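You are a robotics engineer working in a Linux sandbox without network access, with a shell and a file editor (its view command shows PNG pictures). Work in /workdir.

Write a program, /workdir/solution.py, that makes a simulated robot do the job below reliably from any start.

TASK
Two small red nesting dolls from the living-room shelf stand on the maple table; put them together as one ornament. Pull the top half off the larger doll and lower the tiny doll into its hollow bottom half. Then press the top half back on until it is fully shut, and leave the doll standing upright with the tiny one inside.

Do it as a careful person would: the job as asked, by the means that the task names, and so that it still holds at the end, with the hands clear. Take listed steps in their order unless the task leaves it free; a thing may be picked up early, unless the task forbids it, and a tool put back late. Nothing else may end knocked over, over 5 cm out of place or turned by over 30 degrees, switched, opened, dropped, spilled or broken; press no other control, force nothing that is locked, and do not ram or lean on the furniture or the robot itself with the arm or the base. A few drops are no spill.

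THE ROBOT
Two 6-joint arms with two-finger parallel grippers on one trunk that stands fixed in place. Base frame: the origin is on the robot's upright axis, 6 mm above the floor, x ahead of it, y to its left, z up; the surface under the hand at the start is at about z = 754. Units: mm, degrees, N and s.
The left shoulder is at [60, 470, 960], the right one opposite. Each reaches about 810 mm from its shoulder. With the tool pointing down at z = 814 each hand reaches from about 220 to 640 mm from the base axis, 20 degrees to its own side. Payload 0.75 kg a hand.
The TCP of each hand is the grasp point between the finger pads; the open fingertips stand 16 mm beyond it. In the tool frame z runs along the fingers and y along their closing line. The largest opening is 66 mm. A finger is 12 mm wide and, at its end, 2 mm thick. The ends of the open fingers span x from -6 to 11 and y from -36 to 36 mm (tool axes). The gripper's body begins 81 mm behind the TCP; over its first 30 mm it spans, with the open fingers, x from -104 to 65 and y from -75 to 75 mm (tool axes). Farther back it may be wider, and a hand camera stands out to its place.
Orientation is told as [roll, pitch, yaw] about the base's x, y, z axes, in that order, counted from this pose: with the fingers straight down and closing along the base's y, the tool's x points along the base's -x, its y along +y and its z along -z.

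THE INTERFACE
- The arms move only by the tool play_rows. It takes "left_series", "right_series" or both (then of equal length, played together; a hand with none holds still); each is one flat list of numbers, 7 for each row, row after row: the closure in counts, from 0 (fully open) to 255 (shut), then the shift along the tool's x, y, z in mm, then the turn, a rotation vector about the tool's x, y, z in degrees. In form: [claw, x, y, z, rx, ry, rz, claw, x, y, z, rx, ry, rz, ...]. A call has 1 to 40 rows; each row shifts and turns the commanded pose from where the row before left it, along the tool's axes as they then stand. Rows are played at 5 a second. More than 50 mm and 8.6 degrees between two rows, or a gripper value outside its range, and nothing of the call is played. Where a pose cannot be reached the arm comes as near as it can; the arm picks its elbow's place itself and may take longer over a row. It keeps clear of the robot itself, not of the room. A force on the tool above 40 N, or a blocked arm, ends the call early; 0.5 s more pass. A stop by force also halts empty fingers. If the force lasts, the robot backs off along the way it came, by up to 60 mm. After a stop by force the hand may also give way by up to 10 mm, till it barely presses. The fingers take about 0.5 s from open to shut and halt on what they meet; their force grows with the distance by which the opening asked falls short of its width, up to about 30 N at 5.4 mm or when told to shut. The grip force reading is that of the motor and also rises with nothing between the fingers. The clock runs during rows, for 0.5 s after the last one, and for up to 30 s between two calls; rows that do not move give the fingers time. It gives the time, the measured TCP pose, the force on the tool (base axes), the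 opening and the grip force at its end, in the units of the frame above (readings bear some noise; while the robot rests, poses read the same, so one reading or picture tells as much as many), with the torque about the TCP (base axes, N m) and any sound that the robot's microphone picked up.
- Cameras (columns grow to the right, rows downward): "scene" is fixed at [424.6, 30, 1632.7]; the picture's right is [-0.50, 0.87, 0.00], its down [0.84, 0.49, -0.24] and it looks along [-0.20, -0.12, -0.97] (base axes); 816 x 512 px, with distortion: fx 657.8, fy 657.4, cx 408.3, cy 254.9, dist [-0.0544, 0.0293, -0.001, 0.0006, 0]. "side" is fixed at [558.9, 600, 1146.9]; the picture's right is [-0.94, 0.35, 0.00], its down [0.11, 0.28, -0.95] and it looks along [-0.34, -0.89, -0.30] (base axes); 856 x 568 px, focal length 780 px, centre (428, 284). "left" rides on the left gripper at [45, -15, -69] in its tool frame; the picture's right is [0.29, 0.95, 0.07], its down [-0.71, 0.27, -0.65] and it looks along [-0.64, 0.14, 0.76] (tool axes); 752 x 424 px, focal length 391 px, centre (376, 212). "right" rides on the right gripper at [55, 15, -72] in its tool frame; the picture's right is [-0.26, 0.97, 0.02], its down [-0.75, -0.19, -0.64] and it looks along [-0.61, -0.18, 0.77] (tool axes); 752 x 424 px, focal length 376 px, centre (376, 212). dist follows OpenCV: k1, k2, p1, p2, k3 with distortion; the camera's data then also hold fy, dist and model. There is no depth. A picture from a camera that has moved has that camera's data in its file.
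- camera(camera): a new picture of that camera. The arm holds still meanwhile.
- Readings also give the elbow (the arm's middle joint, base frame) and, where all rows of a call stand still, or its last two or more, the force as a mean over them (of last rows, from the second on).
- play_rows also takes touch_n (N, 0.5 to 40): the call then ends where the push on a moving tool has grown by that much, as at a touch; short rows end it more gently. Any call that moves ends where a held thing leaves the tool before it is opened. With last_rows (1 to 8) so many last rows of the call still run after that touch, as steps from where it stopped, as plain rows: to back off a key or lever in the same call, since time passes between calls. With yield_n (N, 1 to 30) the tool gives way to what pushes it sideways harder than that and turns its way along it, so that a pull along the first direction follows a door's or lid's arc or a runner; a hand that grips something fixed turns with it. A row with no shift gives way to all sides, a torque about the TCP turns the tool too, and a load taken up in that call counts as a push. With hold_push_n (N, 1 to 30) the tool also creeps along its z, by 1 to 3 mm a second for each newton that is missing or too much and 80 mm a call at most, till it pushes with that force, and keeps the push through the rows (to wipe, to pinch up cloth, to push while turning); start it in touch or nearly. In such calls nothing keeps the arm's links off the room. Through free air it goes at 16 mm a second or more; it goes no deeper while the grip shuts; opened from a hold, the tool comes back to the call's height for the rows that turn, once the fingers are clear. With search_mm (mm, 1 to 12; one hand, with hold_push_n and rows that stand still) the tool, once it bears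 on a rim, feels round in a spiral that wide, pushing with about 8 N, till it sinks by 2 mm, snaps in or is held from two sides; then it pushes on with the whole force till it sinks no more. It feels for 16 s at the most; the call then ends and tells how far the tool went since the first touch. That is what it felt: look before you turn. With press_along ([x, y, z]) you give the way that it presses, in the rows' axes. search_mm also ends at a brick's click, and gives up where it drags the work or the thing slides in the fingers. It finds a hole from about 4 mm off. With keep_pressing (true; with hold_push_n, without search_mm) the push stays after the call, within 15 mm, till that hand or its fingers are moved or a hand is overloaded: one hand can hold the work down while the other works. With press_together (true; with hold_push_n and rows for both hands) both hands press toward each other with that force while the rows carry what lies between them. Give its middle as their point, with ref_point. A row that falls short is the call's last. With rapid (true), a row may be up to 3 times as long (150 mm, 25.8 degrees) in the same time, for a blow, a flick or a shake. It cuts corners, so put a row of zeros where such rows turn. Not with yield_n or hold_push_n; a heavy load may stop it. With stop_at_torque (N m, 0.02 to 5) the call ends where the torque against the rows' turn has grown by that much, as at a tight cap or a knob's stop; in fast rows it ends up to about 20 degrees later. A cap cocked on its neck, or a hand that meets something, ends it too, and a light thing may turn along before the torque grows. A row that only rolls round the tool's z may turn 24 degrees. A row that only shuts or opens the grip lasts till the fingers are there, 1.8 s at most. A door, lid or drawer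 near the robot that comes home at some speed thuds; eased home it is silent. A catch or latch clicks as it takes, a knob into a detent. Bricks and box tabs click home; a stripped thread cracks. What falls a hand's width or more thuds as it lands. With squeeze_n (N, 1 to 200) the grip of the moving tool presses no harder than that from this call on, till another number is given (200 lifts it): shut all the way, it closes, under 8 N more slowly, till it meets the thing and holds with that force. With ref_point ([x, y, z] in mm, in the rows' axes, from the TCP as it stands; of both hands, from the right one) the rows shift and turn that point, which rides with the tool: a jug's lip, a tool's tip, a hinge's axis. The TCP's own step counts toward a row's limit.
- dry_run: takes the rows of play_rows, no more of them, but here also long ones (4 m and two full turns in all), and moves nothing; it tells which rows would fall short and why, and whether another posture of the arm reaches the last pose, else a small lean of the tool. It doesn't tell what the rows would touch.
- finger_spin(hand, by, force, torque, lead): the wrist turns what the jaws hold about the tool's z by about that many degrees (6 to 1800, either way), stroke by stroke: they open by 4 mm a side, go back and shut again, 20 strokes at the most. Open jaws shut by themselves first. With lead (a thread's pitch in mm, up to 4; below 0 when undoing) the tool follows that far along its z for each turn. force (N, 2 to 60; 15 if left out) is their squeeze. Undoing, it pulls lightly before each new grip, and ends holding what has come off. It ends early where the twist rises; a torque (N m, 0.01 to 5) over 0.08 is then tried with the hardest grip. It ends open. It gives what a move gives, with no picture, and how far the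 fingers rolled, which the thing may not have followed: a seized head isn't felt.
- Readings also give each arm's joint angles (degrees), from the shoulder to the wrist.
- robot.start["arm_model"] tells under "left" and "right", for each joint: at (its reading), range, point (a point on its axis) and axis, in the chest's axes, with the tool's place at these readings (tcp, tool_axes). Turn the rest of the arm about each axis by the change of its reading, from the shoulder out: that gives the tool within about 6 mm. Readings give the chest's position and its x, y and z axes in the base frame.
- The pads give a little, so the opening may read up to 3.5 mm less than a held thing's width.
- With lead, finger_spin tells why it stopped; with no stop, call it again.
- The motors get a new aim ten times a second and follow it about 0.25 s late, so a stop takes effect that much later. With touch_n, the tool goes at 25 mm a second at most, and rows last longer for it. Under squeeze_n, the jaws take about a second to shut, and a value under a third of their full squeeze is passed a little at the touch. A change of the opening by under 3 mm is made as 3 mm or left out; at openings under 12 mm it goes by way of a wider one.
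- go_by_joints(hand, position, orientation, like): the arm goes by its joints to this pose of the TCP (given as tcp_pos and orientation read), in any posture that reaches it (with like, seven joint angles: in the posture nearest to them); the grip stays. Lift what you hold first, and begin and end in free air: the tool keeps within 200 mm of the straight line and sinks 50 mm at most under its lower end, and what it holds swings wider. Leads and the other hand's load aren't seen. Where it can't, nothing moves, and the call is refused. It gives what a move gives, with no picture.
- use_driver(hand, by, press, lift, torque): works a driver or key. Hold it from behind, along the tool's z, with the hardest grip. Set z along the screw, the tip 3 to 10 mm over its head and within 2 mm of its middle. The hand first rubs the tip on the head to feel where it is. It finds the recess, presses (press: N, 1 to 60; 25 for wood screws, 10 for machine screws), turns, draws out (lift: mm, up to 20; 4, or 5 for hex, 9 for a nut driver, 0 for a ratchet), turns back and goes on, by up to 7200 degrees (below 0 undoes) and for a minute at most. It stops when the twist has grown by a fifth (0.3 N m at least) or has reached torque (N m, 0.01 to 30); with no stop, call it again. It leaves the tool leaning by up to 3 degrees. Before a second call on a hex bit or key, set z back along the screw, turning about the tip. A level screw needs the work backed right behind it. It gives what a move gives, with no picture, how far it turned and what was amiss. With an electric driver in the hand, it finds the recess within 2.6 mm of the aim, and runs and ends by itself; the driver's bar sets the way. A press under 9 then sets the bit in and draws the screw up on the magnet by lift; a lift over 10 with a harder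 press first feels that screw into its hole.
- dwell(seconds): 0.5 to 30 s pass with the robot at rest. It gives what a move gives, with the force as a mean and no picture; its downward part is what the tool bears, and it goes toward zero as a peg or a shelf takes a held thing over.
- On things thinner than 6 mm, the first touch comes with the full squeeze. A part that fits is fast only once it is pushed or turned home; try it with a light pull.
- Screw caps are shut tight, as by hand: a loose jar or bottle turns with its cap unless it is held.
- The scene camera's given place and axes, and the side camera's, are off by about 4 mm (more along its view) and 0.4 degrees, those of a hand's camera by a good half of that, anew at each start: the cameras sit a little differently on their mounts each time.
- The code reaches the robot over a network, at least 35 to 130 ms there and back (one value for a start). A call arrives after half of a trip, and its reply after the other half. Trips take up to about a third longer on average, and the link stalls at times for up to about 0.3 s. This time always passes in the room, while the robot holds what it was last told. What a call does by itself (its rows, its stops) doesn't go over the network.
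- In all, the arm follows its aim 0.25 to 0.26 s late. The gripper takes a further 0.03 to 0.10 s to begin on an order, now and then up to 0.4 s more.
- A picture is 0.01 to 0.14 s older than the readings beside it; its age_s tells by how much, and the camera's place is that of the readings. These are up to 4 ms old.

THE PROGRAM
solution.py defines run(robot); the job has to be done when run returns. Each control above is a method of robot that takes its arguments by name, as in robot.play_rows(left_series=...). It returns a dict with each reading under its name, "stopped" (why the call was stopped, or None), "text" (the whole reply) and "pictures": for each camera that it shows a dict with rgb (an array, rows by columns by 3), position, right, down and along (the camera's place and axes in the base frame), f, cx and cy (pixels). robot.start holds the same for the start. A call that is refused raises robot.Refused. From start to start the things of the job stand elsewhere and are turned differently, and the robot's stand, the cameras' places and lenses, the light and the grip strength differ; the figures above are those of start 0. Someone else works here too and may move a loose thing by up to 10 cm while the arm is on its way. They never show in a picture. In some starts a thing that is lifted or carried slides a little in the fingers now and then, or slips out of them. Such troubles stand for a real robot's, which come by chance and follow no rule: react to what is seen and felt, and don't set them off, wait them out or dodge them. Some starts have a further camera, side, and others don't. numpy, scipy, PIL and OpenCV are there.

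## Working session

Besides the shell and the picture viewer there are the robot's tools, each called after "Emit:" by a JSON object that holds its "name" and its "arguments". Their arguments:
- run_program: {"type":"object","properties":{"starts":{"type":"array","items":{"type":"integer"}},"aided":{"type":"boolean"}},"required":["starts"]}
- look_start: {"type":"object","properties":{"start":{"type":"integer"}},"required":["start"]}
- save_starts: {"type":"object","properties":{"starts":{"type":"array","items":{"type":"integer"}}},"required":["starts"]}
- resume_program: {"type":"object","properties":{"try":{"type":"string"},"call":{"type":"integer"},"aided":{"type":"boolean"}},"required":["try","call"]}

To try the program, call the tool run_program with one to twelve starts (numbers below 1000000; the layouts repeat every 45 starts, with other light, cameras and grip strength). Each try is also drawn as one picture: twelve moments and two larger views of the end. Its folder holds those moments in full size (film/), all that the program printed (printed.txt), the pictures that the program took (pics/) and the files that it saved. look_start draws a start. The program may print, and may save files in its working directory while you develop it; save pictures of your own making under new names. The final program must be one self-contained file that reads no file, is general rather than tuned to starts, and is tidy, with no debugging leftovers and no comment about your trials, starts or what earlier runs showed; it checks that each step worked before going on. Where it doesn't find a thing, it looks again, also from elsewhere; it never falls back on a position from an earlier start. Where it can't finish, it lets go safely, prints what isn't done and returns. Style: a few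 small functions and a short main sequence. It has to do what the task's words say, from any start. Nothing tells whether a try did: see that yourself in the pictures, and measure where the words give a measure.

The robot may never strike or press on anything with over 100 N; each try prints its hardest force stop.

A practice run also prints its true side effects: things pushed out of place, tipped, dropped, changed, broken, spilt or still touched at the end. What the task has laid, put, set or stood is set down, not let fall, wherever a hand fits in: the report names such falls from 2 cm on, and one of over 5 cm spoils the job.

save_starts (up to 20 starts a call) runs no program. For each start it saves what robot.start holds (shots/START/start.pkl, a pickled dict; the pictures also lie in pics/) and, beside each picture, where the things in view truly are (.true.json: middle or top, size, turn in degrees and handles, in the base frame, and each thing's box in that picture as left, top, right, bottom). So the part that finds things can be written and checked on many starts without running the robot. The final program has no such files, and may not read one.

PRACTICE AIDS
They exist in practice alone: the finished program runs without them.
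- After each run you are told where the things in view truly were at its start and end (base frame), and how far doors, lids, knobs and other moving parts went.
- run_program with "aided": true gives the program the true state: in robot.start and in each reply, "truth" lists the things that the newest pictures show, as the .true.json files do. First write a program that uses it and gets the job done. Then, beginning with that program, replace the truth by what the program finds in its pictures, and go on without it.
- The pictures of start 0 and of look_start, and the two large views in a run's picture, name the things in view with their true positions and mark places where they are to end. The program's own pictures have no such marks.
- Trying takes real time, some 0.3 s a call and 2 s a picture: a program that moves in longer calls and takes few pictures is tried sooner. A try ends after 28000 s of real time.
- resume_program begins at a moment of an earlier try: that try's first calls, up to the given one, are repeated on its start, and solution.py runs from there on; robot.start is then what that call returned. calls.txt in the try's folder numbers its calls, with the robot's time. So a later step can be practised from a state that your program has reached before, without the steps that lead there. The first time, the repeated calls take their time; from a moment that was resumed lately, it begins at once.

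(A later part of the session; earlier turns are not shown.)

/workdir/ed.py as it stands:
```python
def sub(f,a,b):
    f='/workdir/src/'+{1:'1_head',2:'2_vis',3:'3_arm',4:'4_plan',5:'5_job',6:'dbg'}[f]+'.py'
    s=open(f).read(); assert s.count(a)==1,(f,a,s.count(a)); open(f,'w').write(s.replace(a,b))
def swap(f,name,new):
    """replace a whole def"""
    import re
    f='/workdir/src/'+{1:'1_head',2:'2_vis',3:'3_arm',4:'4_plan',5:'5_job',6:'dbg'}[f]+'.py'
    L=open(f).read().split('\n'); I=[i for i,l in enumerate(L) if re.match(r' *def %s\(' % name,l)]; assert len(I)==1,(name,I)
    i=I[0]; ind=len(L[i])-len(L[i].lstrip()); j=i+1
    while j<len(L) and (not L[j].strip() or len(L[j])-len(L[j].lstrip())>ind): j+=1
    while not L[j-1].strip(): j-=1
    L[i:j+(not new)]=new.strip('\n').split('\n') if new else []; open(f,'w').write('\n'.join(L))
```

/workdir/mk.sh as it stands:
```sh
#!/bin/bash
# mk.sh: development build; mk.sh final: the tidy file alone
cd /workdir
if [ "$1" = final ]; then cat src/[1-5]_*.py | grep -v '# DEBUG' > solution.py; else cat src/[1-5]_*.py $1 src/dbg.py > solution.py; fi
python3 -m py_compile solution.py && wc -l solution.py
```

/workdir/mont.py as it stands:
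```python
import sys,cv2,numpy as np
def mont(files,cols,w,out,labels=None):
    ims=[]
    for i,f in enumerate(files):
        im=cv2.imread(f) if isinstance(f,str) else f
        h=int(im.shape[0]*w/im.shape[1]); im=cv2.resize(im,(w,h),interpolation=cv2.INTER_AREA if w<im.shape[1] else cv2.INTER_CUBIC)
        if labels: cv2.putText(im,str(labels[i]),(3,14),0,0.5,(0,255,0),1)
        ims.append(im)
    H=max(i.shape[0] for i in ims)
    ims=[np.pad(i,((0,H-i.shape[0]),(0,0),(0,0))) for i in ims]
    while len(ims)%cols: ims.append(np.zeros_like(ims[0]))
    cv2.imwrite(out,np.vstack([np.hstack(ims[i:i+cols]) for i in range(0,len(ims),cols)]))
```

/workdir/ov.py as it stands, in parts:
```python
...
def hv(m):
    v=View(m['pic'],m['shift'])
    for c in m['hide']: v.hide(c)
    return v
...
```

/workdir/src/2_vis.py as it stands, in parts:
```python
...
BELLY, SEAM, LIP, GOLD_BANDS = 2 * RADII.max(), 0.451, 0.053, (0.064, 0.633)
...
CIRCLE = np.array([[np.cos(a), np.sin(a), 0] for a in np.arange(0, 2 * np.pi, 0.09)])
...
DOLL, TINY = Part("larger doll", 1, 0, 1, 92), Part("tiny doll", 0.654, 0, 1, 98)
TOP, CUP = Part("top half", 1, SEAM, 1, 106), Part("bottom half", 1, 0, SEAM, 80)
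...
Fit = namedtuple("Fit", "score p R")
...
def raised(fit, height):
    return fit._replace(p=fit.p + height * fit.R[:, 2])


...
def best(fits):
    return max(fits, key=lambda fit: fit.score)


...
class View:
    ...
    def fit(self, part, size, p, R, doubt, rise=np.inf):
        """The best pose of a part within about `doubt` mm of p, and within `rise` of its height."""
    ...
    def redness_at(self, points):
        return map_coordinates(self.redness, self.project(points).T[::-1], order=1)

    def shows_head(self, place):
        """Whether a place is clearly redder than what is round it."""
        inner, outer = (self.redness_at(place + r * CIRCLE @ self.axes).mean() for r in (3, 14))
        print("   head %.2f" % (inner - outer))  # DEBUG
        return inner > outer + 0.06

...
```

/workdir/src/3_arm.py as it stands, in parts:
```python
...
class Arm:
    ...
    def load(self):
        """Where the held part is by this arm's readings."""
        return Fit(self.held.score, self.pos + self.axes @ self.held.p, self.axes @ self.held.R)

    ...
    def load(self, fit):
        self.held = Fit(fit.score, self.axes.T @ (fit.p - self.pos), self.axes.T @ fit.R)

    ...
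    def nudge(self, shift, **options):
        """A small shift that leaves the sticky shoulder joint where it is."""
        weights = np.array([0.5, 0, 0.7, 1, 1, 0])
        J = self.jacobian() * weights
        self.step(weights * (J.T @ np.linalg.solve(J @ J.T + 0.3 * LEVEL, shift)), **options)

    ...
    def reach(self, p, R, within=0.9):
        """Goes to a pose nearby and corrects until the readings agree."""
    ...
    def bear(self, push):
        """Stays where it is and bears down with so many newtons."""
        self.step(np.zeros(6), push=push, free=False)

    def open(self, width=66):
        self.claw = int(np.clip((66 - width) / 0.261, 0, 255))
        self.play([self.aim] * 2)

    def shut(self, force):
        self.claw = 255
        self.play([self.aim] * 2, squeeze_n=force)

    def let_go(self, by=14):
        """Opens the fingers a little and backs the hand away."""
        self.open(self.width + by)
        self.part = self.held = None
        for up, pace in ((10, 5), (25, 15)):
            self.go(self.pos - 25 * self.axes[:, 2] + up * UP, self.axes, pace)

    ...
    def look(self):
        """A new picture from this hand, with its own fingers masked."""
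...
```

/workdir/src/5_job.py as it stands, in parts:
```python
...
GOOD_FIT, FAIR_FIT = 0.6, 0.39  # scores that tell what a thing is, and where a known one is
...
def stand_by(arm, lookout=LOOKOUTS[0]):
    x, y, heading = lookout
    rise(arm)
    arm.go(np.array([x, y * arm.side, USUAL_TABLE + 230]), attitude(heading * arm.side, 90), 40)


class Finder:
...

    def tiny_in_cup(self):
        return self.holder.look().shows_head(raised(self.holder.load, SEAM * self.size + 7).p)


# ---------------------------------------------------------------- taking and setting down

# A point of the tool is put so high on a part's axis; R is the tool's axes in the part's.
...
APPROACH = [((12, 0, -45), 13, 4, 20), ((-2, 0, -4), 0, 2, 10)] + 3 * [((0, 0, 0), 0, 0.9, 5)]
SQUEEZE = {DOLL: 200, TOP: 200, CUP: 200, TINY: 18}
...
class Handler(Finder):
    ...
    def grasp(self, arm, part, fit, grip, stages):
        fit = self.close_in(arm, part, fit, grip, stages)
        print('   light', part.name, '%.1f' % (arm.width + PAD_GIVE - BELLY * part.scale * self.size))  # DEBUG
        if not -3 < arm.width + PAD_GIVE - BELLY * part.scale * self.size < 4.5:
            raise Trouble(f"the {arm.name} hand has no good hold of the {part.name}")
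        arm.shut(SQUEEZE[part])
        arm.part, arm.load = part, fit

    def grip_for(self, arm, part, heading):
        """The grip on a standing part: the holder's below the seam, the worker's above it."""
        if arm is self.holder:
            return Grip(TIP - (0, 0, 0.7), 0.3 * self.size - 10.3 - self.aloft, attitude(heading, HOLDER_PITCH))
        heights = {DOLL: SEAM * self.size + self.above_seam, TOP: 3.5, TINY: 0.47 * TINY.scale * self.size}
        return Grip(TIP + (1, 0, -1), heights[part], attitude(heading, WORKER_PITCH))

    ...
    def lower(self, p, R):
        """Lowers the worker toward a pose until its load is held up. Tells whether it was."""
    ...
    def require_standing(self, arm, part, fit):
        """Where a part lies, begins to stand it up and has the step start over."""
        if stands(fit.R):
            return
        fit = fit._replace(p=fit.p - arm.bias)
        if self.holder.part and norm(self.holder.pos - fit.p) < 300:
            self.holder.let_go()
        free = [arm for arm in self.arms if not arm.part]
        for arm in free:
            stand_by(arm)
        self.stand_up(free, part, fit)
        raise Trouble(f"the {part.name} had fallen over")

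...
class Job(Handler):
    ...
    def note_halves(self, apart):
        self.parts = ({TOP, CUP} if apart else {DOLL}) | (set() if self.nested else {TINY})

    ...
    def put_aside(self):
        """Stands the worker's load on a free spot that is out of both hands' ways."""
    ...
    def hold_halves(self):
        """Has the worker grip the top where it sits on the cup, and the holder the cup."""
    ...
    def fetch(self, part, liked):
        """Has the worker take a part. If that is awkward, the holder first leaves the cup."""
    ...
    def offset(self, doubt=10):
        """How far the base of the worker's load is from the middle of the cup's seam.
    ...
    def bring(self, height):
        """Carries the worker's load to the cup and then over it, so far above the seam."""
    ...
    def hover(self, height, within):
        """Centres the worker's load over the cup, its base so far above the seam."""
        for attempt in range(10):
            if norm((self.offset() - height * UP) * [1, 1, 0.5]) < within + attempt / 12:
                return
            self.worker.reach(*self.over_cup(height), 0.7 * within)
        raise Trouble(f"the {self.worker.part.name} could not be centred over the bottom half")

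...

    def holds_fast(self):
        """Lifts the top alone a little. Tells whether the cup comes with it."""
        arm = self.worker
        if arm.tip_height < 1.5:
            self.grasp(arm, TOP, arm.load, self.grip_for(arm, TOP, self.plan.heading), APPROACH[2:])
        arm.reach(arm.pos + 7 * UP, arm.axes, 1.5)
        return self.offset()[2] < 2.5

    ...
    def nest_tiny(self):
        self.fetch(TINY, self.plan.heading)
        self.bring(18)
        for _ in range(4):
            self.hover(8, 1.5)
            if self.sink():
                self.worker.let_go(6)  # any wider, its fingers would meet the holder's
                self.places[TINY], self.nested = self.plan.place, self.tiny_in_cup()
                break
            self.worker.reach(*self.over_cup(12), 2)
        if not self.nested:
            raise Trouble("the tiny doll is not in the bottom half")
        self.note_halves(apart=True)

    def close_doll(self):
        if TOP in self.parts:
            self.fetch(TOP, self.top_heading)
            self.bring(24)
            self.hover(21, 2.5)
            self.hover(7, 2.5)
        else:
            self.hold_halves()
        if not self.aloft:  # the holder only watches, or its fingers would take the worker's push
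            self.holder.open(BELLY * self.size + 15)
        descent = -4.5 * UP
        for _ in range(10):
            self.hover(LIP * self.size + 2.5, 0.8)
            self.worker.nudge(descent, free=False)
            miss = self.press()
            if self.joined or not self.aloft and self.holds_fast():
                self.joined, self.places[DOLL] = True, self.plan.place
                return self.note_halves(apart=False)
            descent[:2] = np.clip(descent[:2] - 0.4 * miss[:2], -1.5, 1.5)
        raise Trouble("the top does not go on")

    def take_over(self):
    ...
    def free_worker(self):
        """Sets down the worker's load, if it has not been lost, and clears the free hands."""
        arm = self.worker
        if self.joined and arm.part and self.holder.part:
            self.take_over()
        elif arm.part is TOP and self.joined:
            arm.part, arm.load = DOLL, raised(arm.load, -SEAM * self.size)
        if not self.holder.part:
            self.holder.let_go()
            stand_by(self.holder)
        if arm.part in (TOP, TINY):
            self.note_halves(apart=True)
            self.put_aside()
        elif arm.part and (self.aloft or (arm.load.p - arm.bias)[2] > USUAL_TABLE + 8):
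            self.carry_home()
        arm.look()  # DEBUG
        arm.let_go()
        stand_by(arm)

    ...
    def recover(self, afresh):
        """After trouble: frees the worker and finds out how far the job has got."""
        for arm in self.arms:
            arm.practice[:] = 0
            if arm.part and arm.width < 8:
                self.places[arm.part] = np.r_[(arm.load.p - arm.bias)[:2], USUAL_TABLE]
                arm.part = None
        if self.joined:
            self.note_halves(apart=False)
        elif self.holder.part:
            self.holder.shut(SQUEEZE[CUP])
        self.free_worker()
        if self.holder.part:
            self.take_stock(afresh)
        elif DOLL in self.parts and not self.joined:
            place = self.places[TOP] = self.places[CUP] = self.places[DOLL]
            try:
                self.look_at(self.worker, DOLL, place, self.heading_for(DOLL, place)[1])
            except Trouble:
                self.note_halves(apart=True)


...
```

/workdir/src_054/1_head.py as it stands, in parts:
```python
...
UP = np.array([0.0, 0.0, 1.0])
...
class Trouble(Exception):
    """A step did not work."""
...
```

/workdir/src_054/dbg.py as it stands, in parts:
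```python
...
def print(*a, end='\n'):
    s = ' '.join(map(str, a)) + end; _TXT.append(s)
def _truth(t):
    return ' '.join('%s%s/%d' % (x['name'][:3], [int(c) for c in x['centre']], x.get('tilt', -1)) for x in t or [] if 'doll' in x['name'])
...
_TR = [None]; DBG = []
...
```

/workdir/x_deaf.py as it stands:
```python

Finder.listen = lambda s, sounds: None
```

```bash
cd /workdir && python3 - <<'EOF'
from ed import *
swap(5,'press','''
    def press(self, least):
        """Presses the top down, harder and harder, until it snaps, or from the least force on
        until it looks shut or proves to sit on the lip. Tells how far off it ended."""
        arm, miss = self.worker, np.zeros(3)
        for force in range(0, 26, 5):
            arm.bear(force)
            if not self.joined:
                miss = self.offset()
            if self.joined or force >= least and not 0.7 < miss[2] < LIP * self.size - 0.5:
                break
        arm.bear(0)
        if not self.joined and arm.tip_height < 1.5:
            self.grasp(arm, TOP, arm.load, self.grip_for(arm, TOP, self.plan.heading), APPROACH[2:])
        return miss
''')
swap(5,'holds_fast','''
    def top_on_cup(self):
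        return norm(self.worker.load.p - raised(self.cup, SEAM * self.size).p) < 5

    def holds_fast(self):
        """Lifts the top a little while the holder watches. Tells whether the cup comes with it."""
        seat, R, cup = self.worker.pos, self.worker.axes, self.holder.load
        self.worker.reach(seat + 7 * UP, R, 1.5)
        seen = self.holder.look().fit(CUP, self.size, raised(cup, 3.5).p, cup.R, 8)
        print("   lifted %.1f %.2f" % (cup.R[:, 2] @ (seen.p - cup.p), seen.score), _truth(_TR[0]))  # DEBUG
        if seen.score < FAIR_FIT or cup.R[:, 2] @ (seen.p - cup.p) < 3.5:
            return False
        self.lower(seat, R)
        return True
''')
swap(5,'close_doll','''
    def close_doll(self):
        if TOP in self.parts:
            self.fetch(TOP, self.top_heading)
            self.bring(24)
            self.hover(21, 2.5)
            self.hover(9, 2.5)
        else:
            self.hold_halves()
        if not self.aloft:  # the holder only watches, or its fingers would take the worker's push
            self.holder.open(BELLY * self.size + 15)
        descent = -4.5 * UP
        for least_force in range(15, 26):
            if self.joined or not self.aloft and self.top_on_cup() and self.holds_fast():
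                self.joined, self.places[DOLL] = True, self.plan.place
                return self.note_halves(apart=False)
            self.hover(LIP * self.size + 2.5, 0.8)
            self.worker.nudge(descent, free=False)
            descent[:2] = np.clip(descent[:2] - 0.4 * self.press(least_force)[:2], -1.5, 1.5)
        raise Trouble("the top does not go on")
''')
sub(5,'''                self.worker.let_go(6)  # any wider, its fingers would meet the holder's
                self.places[TINY], self.nested = self.plan.place, self.tiny_in_cup()
''','''                self.places[TINY] = self.plan.place
                self.worker.let_go(7)  # any wider, its fingers would meet the holder's
                self.nested = self.tiny_in_cup()
''')
sub(5,'''        if arm.part in (TOP, TINY):
            self.note_halves(apart=True)
            self.put_aside()
        elif arm.part and (''','''        if arm.part is TINY or arm.part is TOP and not (self.holder.part and self.top_on_cup()):
            self.note_halves(apart=True)
            self.put_aside()
        elif arm.part is DOLL and (''')
sub(5,'''        elif self.holder.part:
            self.holder.shut(SQUEEZE[CUP])
''','')
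sub(5,'''            self.holder.let_go()
            stand_by(self.holder)

    def recover''','''            self.holder.let_go()
            stand_by(self.holder)
        else:
            self.holder.shut(SQUEEZE[CUP])

    def recover''')
EOF
./mk.sh x_deaf.py; cat > t_head.py <<'EOF'
from ov import *
import glob,re
E=[];F=[]
for f in sorted(glob.glob('runs/05[3-7]*/log.txt')):
    T=open(f).read(); ns=re.findall(r'pic (\d+) [^\n]*\n(?: +\. fit[^\n]*\n)+ +lean',T)
    if not ns: continue
    M=pickle.load(open(f.replace('.txt','.pkl'),'rb'))
    for n in ns:
        m=M[int(n)];v=hv(m);ft=max(m['fits'],key=lambda x:x[5][0]);H=ft[1];pl=raised(Fit(*ft[5]),SEAM*H+7).p
        t={x['name'][:3]:np.array(x['centre']) for x in m['truth']}
        i,o=(v.redness_at(pl+r*CIRCLE@v.axes).mean() for r in (3,14))
        (F if 'sma' in t and norm(t['sma']-t['sec'])<15 else E).append(round(float(i-o),2))
sys.stdout.write(str(sorted(E))+'\n'+str(sorted(F))+'\n')
EOF
python3 t_head.py
```

```text
1319 solution.py
[-0.38, -0.06, -0.05, -0.04, -0.04, -0.04, -0.03, -0.03, -0.03, -0.03, -0.03, -0.02, -0.02, -0.02, -0.02, -0.01, 0.0, 0.0, -0.0, 0.01, 0.02, 0.02, 0.02, 0.03, 0.03, 0.07]
[0.14, 0.16, 0.16, 0.17, 0.17, 0.18, 0.19, 0.19, 0.2, 0.2, 0.2, 0.21, 0.21, 0.22, 0.23, 0.23, 0.24, 0.25, 0.27, 0.28, 0.29, 0.29, 0.29, 0.3, 0.32, 0.32, 0.36]
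```

```bash
cd /workdir && python3 - <<'EOF'
from ed import *
sub(2,'inner > outer + 0.06','inner > outer + 0.09')
swap(5,'tiny_in_cup','''
    def tiny_in_cup(self):
        view, cup = self.holder.look(), self.holder.load
        cup = best([cup._replace(score=FAIR_FIT), view.fit(CUP, self.size, cup.p, cup.R, 8)])
        return view.shows_head(raised(cup, SEAM * self.size + 7).p)
''')
EOF
./mk.sh x_deaf.py
```

```text
1321 solution.py
```

Emit:
{"name": "run_program", "arguments": {"starts": [90,91,92,94,96,97], "aided": true}}

```text
start 90: the program ran to its end; ended at 182 s after 147 calls; force stops 11, the hardest at 40 N; side effects: nesting doll was pushed out of place; nesting doll is still touched; nesting doll is still touched; picture: runs/058_start90/film.png
truly, at the start (base frame, mm): second smallest nesting doll middle [480.0, -5.0, 769.0], turned 69.0 degrees; smallest nesting doll middle [337.0, -116.0, 774.0], turned 68.0 degrees; top of the second smallest nesting doll middle [480.0, -5.0, 797.0], turned 69.0 degrees; poetry book middle [628.0, -302.0, 787.0], turned 65.0 degrees; travel book middle [628.0, -303.0, 766.0], turned 77.0 degrees; tumbler middle [672.0, 242.0, 800.0], turned 128.0 degrees
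truly, at the end (base frame, mm): second smallest nesting doll middle [500.0, 3.0, 791.0], turned 47.0 degrees; smallest nesting doll middle [395.0, -82.0, 819.0], turned 93.0 degrees; top of the second smallest nesting doll middle [397.0, 42.0, 771.0], turned 68.0 degrees; tea timer middle [745.0, 93.0, 817.0], turned 78.0 degrees; tumbler middle [672.0, 242.0, 800.0], turned 128.0 degrees; poetry book middle [628.0, -302.0, 787.0], turned 65.0 degrees; travel book middle [628.0, -303.0, 766.0], turned 77.0 degrees; teaspoon middle [759.0, 250.0, 761.0], turned 64.0 degrees; wooden tray middle [922.0, -87.0, 785.0], turned 85.0 degrees
 N (the readings are from after the stop) (hand on the other arm); Trouble: stopped in row 2 (left hand): the force on the tool passed its limit at 40 N (the readings are from after the stop) (hand on the other arm); Trouble: stopped in row 3 (left hand): the force on the tool passed its limit at 40 N (the readings are from after the stop) (hand on the other arm); Not done: the tiny doll is not inside the larger one.

start 91: the program ran to its end; ended at 309 s after 254 calls; force stops 0; side effects: none; picture: runs/058_start91/film.png
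truly, at the start (base frame, mm): second smallest nesting doll middle [508.0, -58.0, 773.0], turned 72.0 degrees; smallest nesting doll middle [468.0, -21.0, 777.0], turned -59.0 degrees; top of the second smallest nesting doll middle [508.0, -58.0, 798.0], turned 72.0 degrees; poetry book middle [613.0, -391.0, 794.0], turned 46.0 degrees; travel book middle [613.0, -391.0, 773.0], turned 59.0 degrees
truly, at the end (base frame, mm): second smallest nesting doll middle [507.0, -57.0, 773.0], turned 63.0 degrees; smallest nesting doll middle [508.0, -57.0, 781.0], turned -109.0 degrees; top of the second smallest nesting doll middle [507.0, -57.0, 798.0], turned 74.0 degrees; poetry book middle [613.0, -391.0, 794.0], turned 46.0 degrees; travel book middle [613.0, -391.0, 773.0], turned 59.0 degrees
pop 81.9; Trouble: the right camera does not show the tiny doll where it should be; snap 253.1; Done: the doll stands shut, with the tiny one inside.

start 92: the program ran to its end; ended at 256 s after 203 calls; force stops 0; side effects: none; picture: runs/058_start92/film.png
truly, at the start (base frame, mm): second smallest nesting doll middle [408.0, 71.0, 772.0], turned 102.0 degrees; smallest nesting doll middle [292.0, -84.0, 777.0], turned 177.0 degrees; top of the second smallest nesting doll middle [408.0, 71.0, 800.0], turned 102.0 degrees; tumbler middle [496.0, 428.0, 804.0], turned 148.0 degrees; tea timer middle [653.0, 300.0, 820.0], turned 82.0 degrees; poetry book middle [551.0, -196.0, 791.0], turned 114.0 degrees; mug middle [589.0, 479.0, 805.0], turned -112.0 degrees; travel book middle [551.0, -196.0, 770.0], turned 127.0 degrees
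truly, at the end (base frame, mm): second smallest nesting doll middle [409.0, 72.0, 772.0], turned 102.0 degrees; smallest nesting doll middle [407.0, 71.0, 781.0], turned 159.0 degrees; top of the second smallest nesting doll middle [409.0, 72.0, 800.0], turned 105.0 degrees; tumbler middle [496.0, 428.0, 804.0], turned 148.0 degrees; poetry book middle [551.0, -196.0, 791.0], turned 114.0 degrees; travel book middle [551.0, -196.0, 770.0], turned 127.0 degrees; tea timer middle [653.0, 300.0, 820.0], turned 82.0 degrees; napkin middle [580.0, -515.0, 759.0], its own corners [[688.0, -609.0, 758.0], [688.0, -603.0, 759.0], [680.0, -605.0, 760.0], [677.0, -608.0, 762.0]], 26% lying open
pop 72.1; Trouble: stopped in row 6 (right hand): the held thing left the tool; snap 214.4; Done: the doll stands shut, with the tiny one inside.

start 94: the program ran to its end; ended at 239 s after 181 calls; force stops 0; side effects: none; picture: runs/058_start94/film.png
truly, at the start (base frame, mm): second smallest nesting doll middle [442.0, 8.0, 766.0], turned 79.0 degrees; smallest nesting doll middle [458.0, -85.0, 770.0], turned -151.0 degrees; top of the second smallest nesting doll middle [442.0, 8.0, 791.0], turned 79.0 degrees; tea timer middle [671.0, 129.0, 815.0], turned 90.0 degrees; tumbler middle [660.0, 329.0, 798.0], turned 32.0 degrees
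truly, at the end (base frame, mm): second smallest nesting doll middle [444.0, 4.0, 766.0], turned 88.0 degrees; smallest nesting doll middle [445.0, 6.0, 774.0], turned -151.0 degrees; top of the second smallest nesting doll middle [444.0, 4.0, 791.0], turned 80.0 degrees; poetry book middle [620.0, -387.0, 785.0], turned 89.0 degrees; travel book middle [620.0, -387.0, 764.0], turned 102.0 degrees; tumbler middle [660.0, 329.0, 798.0], turned 32.0 degrees; tea timer middle [671.0, 129.0, 815.0], turned 90.0 degrees
pop 66.8; snap 190.8; Done: the doll stands shut, with the tiny one inside.

start 96: the program ran to its end; ended at 234 s after 202 calls; force stops 0; side effects: none; picture: runs/058_start96/film.png
truly, at the start (base frame, mm): second smallest nesting doll middle [473.0, 72.0, 766.0], turned 84.0 degrees; smallest nesting doll middle [381.0, 7.0, 770.0], turned -143.0 degrees; top of the second smallest nesting doll middle [473.0, 72.0, 793.0], turned 84.0 degrees; tumbler middle [575.0, 430.0, 797.0], turned 47.0 degrees; tea timer middle [732.0, 273.0, 814.0], turned 88.0 degrees; mug middle [658.0, 530.0, 799.0], turned -149.0 degrees
truly, at the end (base frame, mm): second smallest nesting doll middle [474.0, 72.0, 766.0], turned 84.0 degrees; smallest nesting doll middle [474.0, 72.0, 774.0], turned -93.0 degrees; top of the second smallest nesting doll middle [474.0, 72.0, 793.0], turned 84.0 degrees; tumbler middle [575.0, 430.0, 797.0], turned 47.0 degrees; poetry book middle [618.0, -256.0, 784.0], turned 119.0 degrees; travel book middle [618.0, -256.0, 763.0], turned 132.0 degrees
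pop 69.0; snap 192.6; Done: the doll stands shut, with the tiny one inside.

start 97: the program ran to its end; ended at 242 s after 210 calls; force stops 0; side effects: none; picture: runs/058_start97/film.png
truly, at the start (base frame, mm): second smallest nesting doll middle [501.0, 92.0, 777.0], turned 90.0 degrees; smallest nesting doll middle [436.0, 24.0, 781.0], turned 151.0 degrees; top of the second smallest nesting doll middle [501.0, 92.0, 802.0], turned 90.0 degrees
truly, at the end (base frame, mm): second smallest nesting doll middle [503.0, 94.0, 777.0], turned 94.0 degrees; smallest nesting doll middle [504.0, 94.0, 785.0], turned 141.0 degrees; top of the second smallest nesting doll middle [503.0, 94.0, 802.0], turned 85.0 degrees; poetry book middle [642.0, -280.0, 797.0], turned 101.0 degrees; travel book middle [642.0, -280.0, 776.0], turned 114.0 degrees
pop 76.8; snap 196.7; Done: the doll stands shut, with the tiny one inside.
```

```bash
cd /workdir && ./L 58.90 | head -150
```

```text
 > find larger doll tiny doll
 survey [331 -117 17] [477 -7 28] lar [477 -7] tin [331 -117]
 plan 1.2 left [477.4 -7.1 760.0] -75 75
 > take left larger doll [477.4 -7.1 760.0] -75
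 caliper left 32.9 H 58.7
 caliper left 33.4 H 59.6
 light larger doll -0.9
 took H 59.6 w 31.9 bias [3.1 3.3 -6.8]
 > take right larger doll [477.4 -7.1 760.0] 75
 light larger doll 2.3
 took H 59.6 w 33.4 bias [7.4 -4.9 -7.6]
 > pull
 HEARD pop 68.7
 H [0.7 -0.6 12.3] [2 0] 0.72 0.65 W [1.1 0.1 13.0] [1 -1] 0.76 0.62 = [1.1 0.1 12.7] sec[479,-2,770]/3 sma[337,-116,774]/0 top[482,-3,810]/4
 survey [331 -117 17] tin [330 -116]
 > set_down [399.4 37.9 760.0] -75
 > carry [402.6 41.1 753.2] -75 48
 > find tiny doll
 survey [331 -117 17] [386 36 25] top [386 36] tin [330 -116]
 > take left tiny doll [331.0 -116.8 760.0] -40
 light tiny doll -2.2
 took H 59.6 w 18.8 bias [69.1 -8.4 -11.7]
 > bring 18
 lean [-2.3 -2.0 0.0] 0.74 sec[485,-6,770]/2 sma[395,-130,774]/0 top[397,42,771]/0
 > carry [493.9 45.0 753.2] -75 46.9
Trouble: stopped in row 8 (left hand): the force on the tool passed its limit at 40 N (the readings are from after the stop) (hand on the other arm); the commanded pose is now the measured o
 > recover
 survey [387 38 24] top [387 37]
 > set_down [555.3 37.9 760.0] -75
 > carry [624.4 29.5 748.3] -75 48
Trouble: stopped in row 6 (left hand): the force on the tool passed its limit at 40 N (the readings are from after the stop) (hand on the other arm); the commanded pose is now the measured o
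 > recover
 survey [387 38 24] top [387 37]
 > set_down [555.3 37.9 760.0] -75
 > carry [624.4 29.5 748.3] -75 48
Trouble: stopped in row 6 (left hand): the force on the tool passed its limit at 40 N (the readings are from after the stop) (hand on the other arm); the commanded pose is now the measured o
 > recover
 survey [387 38 25] [403 -123 29] top [386 37]
 > set_down [555.3 37.9 760.0] -75
 > carry [624.4 29.5 748.3] -75 48
Trouble: stopped in row 6 (left hand): the force on the tool passed its limit at 40 N (the readings are from after the stop) (hand on the other arm); the commanded pose is now the measured o
 > recover
 survey [387 38 25] top [386 37]
 > set_down [555.3 37.9 760.0] -75
 > carry [624.4 29.5 748.3] -75 48
Trouble: stopped in row 5 (left hand): the force on the tool passed its limit at 40 N (the readings are from after the stop) (hand on the other arm); the commanded pose is now the measured o
 > recover
 survey [387 38 24] top [387 37]
 > set_down [555.3 37.9 760.0] -75
 > carry [624.4 29.5 748.3] -75 48
Trouble: stopped in row 4 (left hand): the force on the tool passed its limit at 40 N (the readings are from after the stop) (hand on the other arm); the commanded pose is now the measured o
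 > recover
 survey [387 38 24] top [387 37]
 > set_down [555.3 37.9 760.0] -75
 > carry [624.4 29.5 748.3] -75 48
Trouble: stopped in row 5 (left hand): the force on the tool passed its limit at 40 N (the readings are from after the stop) (hand on the other arm); the commanded pose is now the measured o
 > recover
 survey [388 38 24] top [387 37]
 > set_down [555.3 37.9 760.0] -75
 > carry [624.4 29.5 748.3] -75 48
Trouble: stopped in row 5 (left hand): the force on the tool passed its limit at 40 N (the readings are from after the stop) (hand on the other arm); the commanded pose is now the measured o
 > recover
 survey [389 38 23] top [388 37]
 > set_down [555.3 37.9 760.0] -75
 > carry [624.4 29.5 748.3] -75 48
Trouble: stopped in row 2 (left hand): the force on the tool passed its limit at 40 N (the readings are from after the stop) (hand on the other arm); the commanded pose is now the measured o
 > recover
 survey [391 39 20] top [390 38]
 > set_down [555.3 37.9 760.0] -75
 > carry [624.4 29.5 748.3] -75 48
Trouble: stopped in row 3 (left hand): the force on the tool passed its limit at 40 N (the readings are from after the stop) (hand on the other arm); the commanded pose is now the measured o
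 > recover
 survey
 > set_down [555.3 37.9 760.0] -75
 > carry [624.4 29.5 748.3] -75 48
Not done: the tiny doll is not inside the larger one.
```

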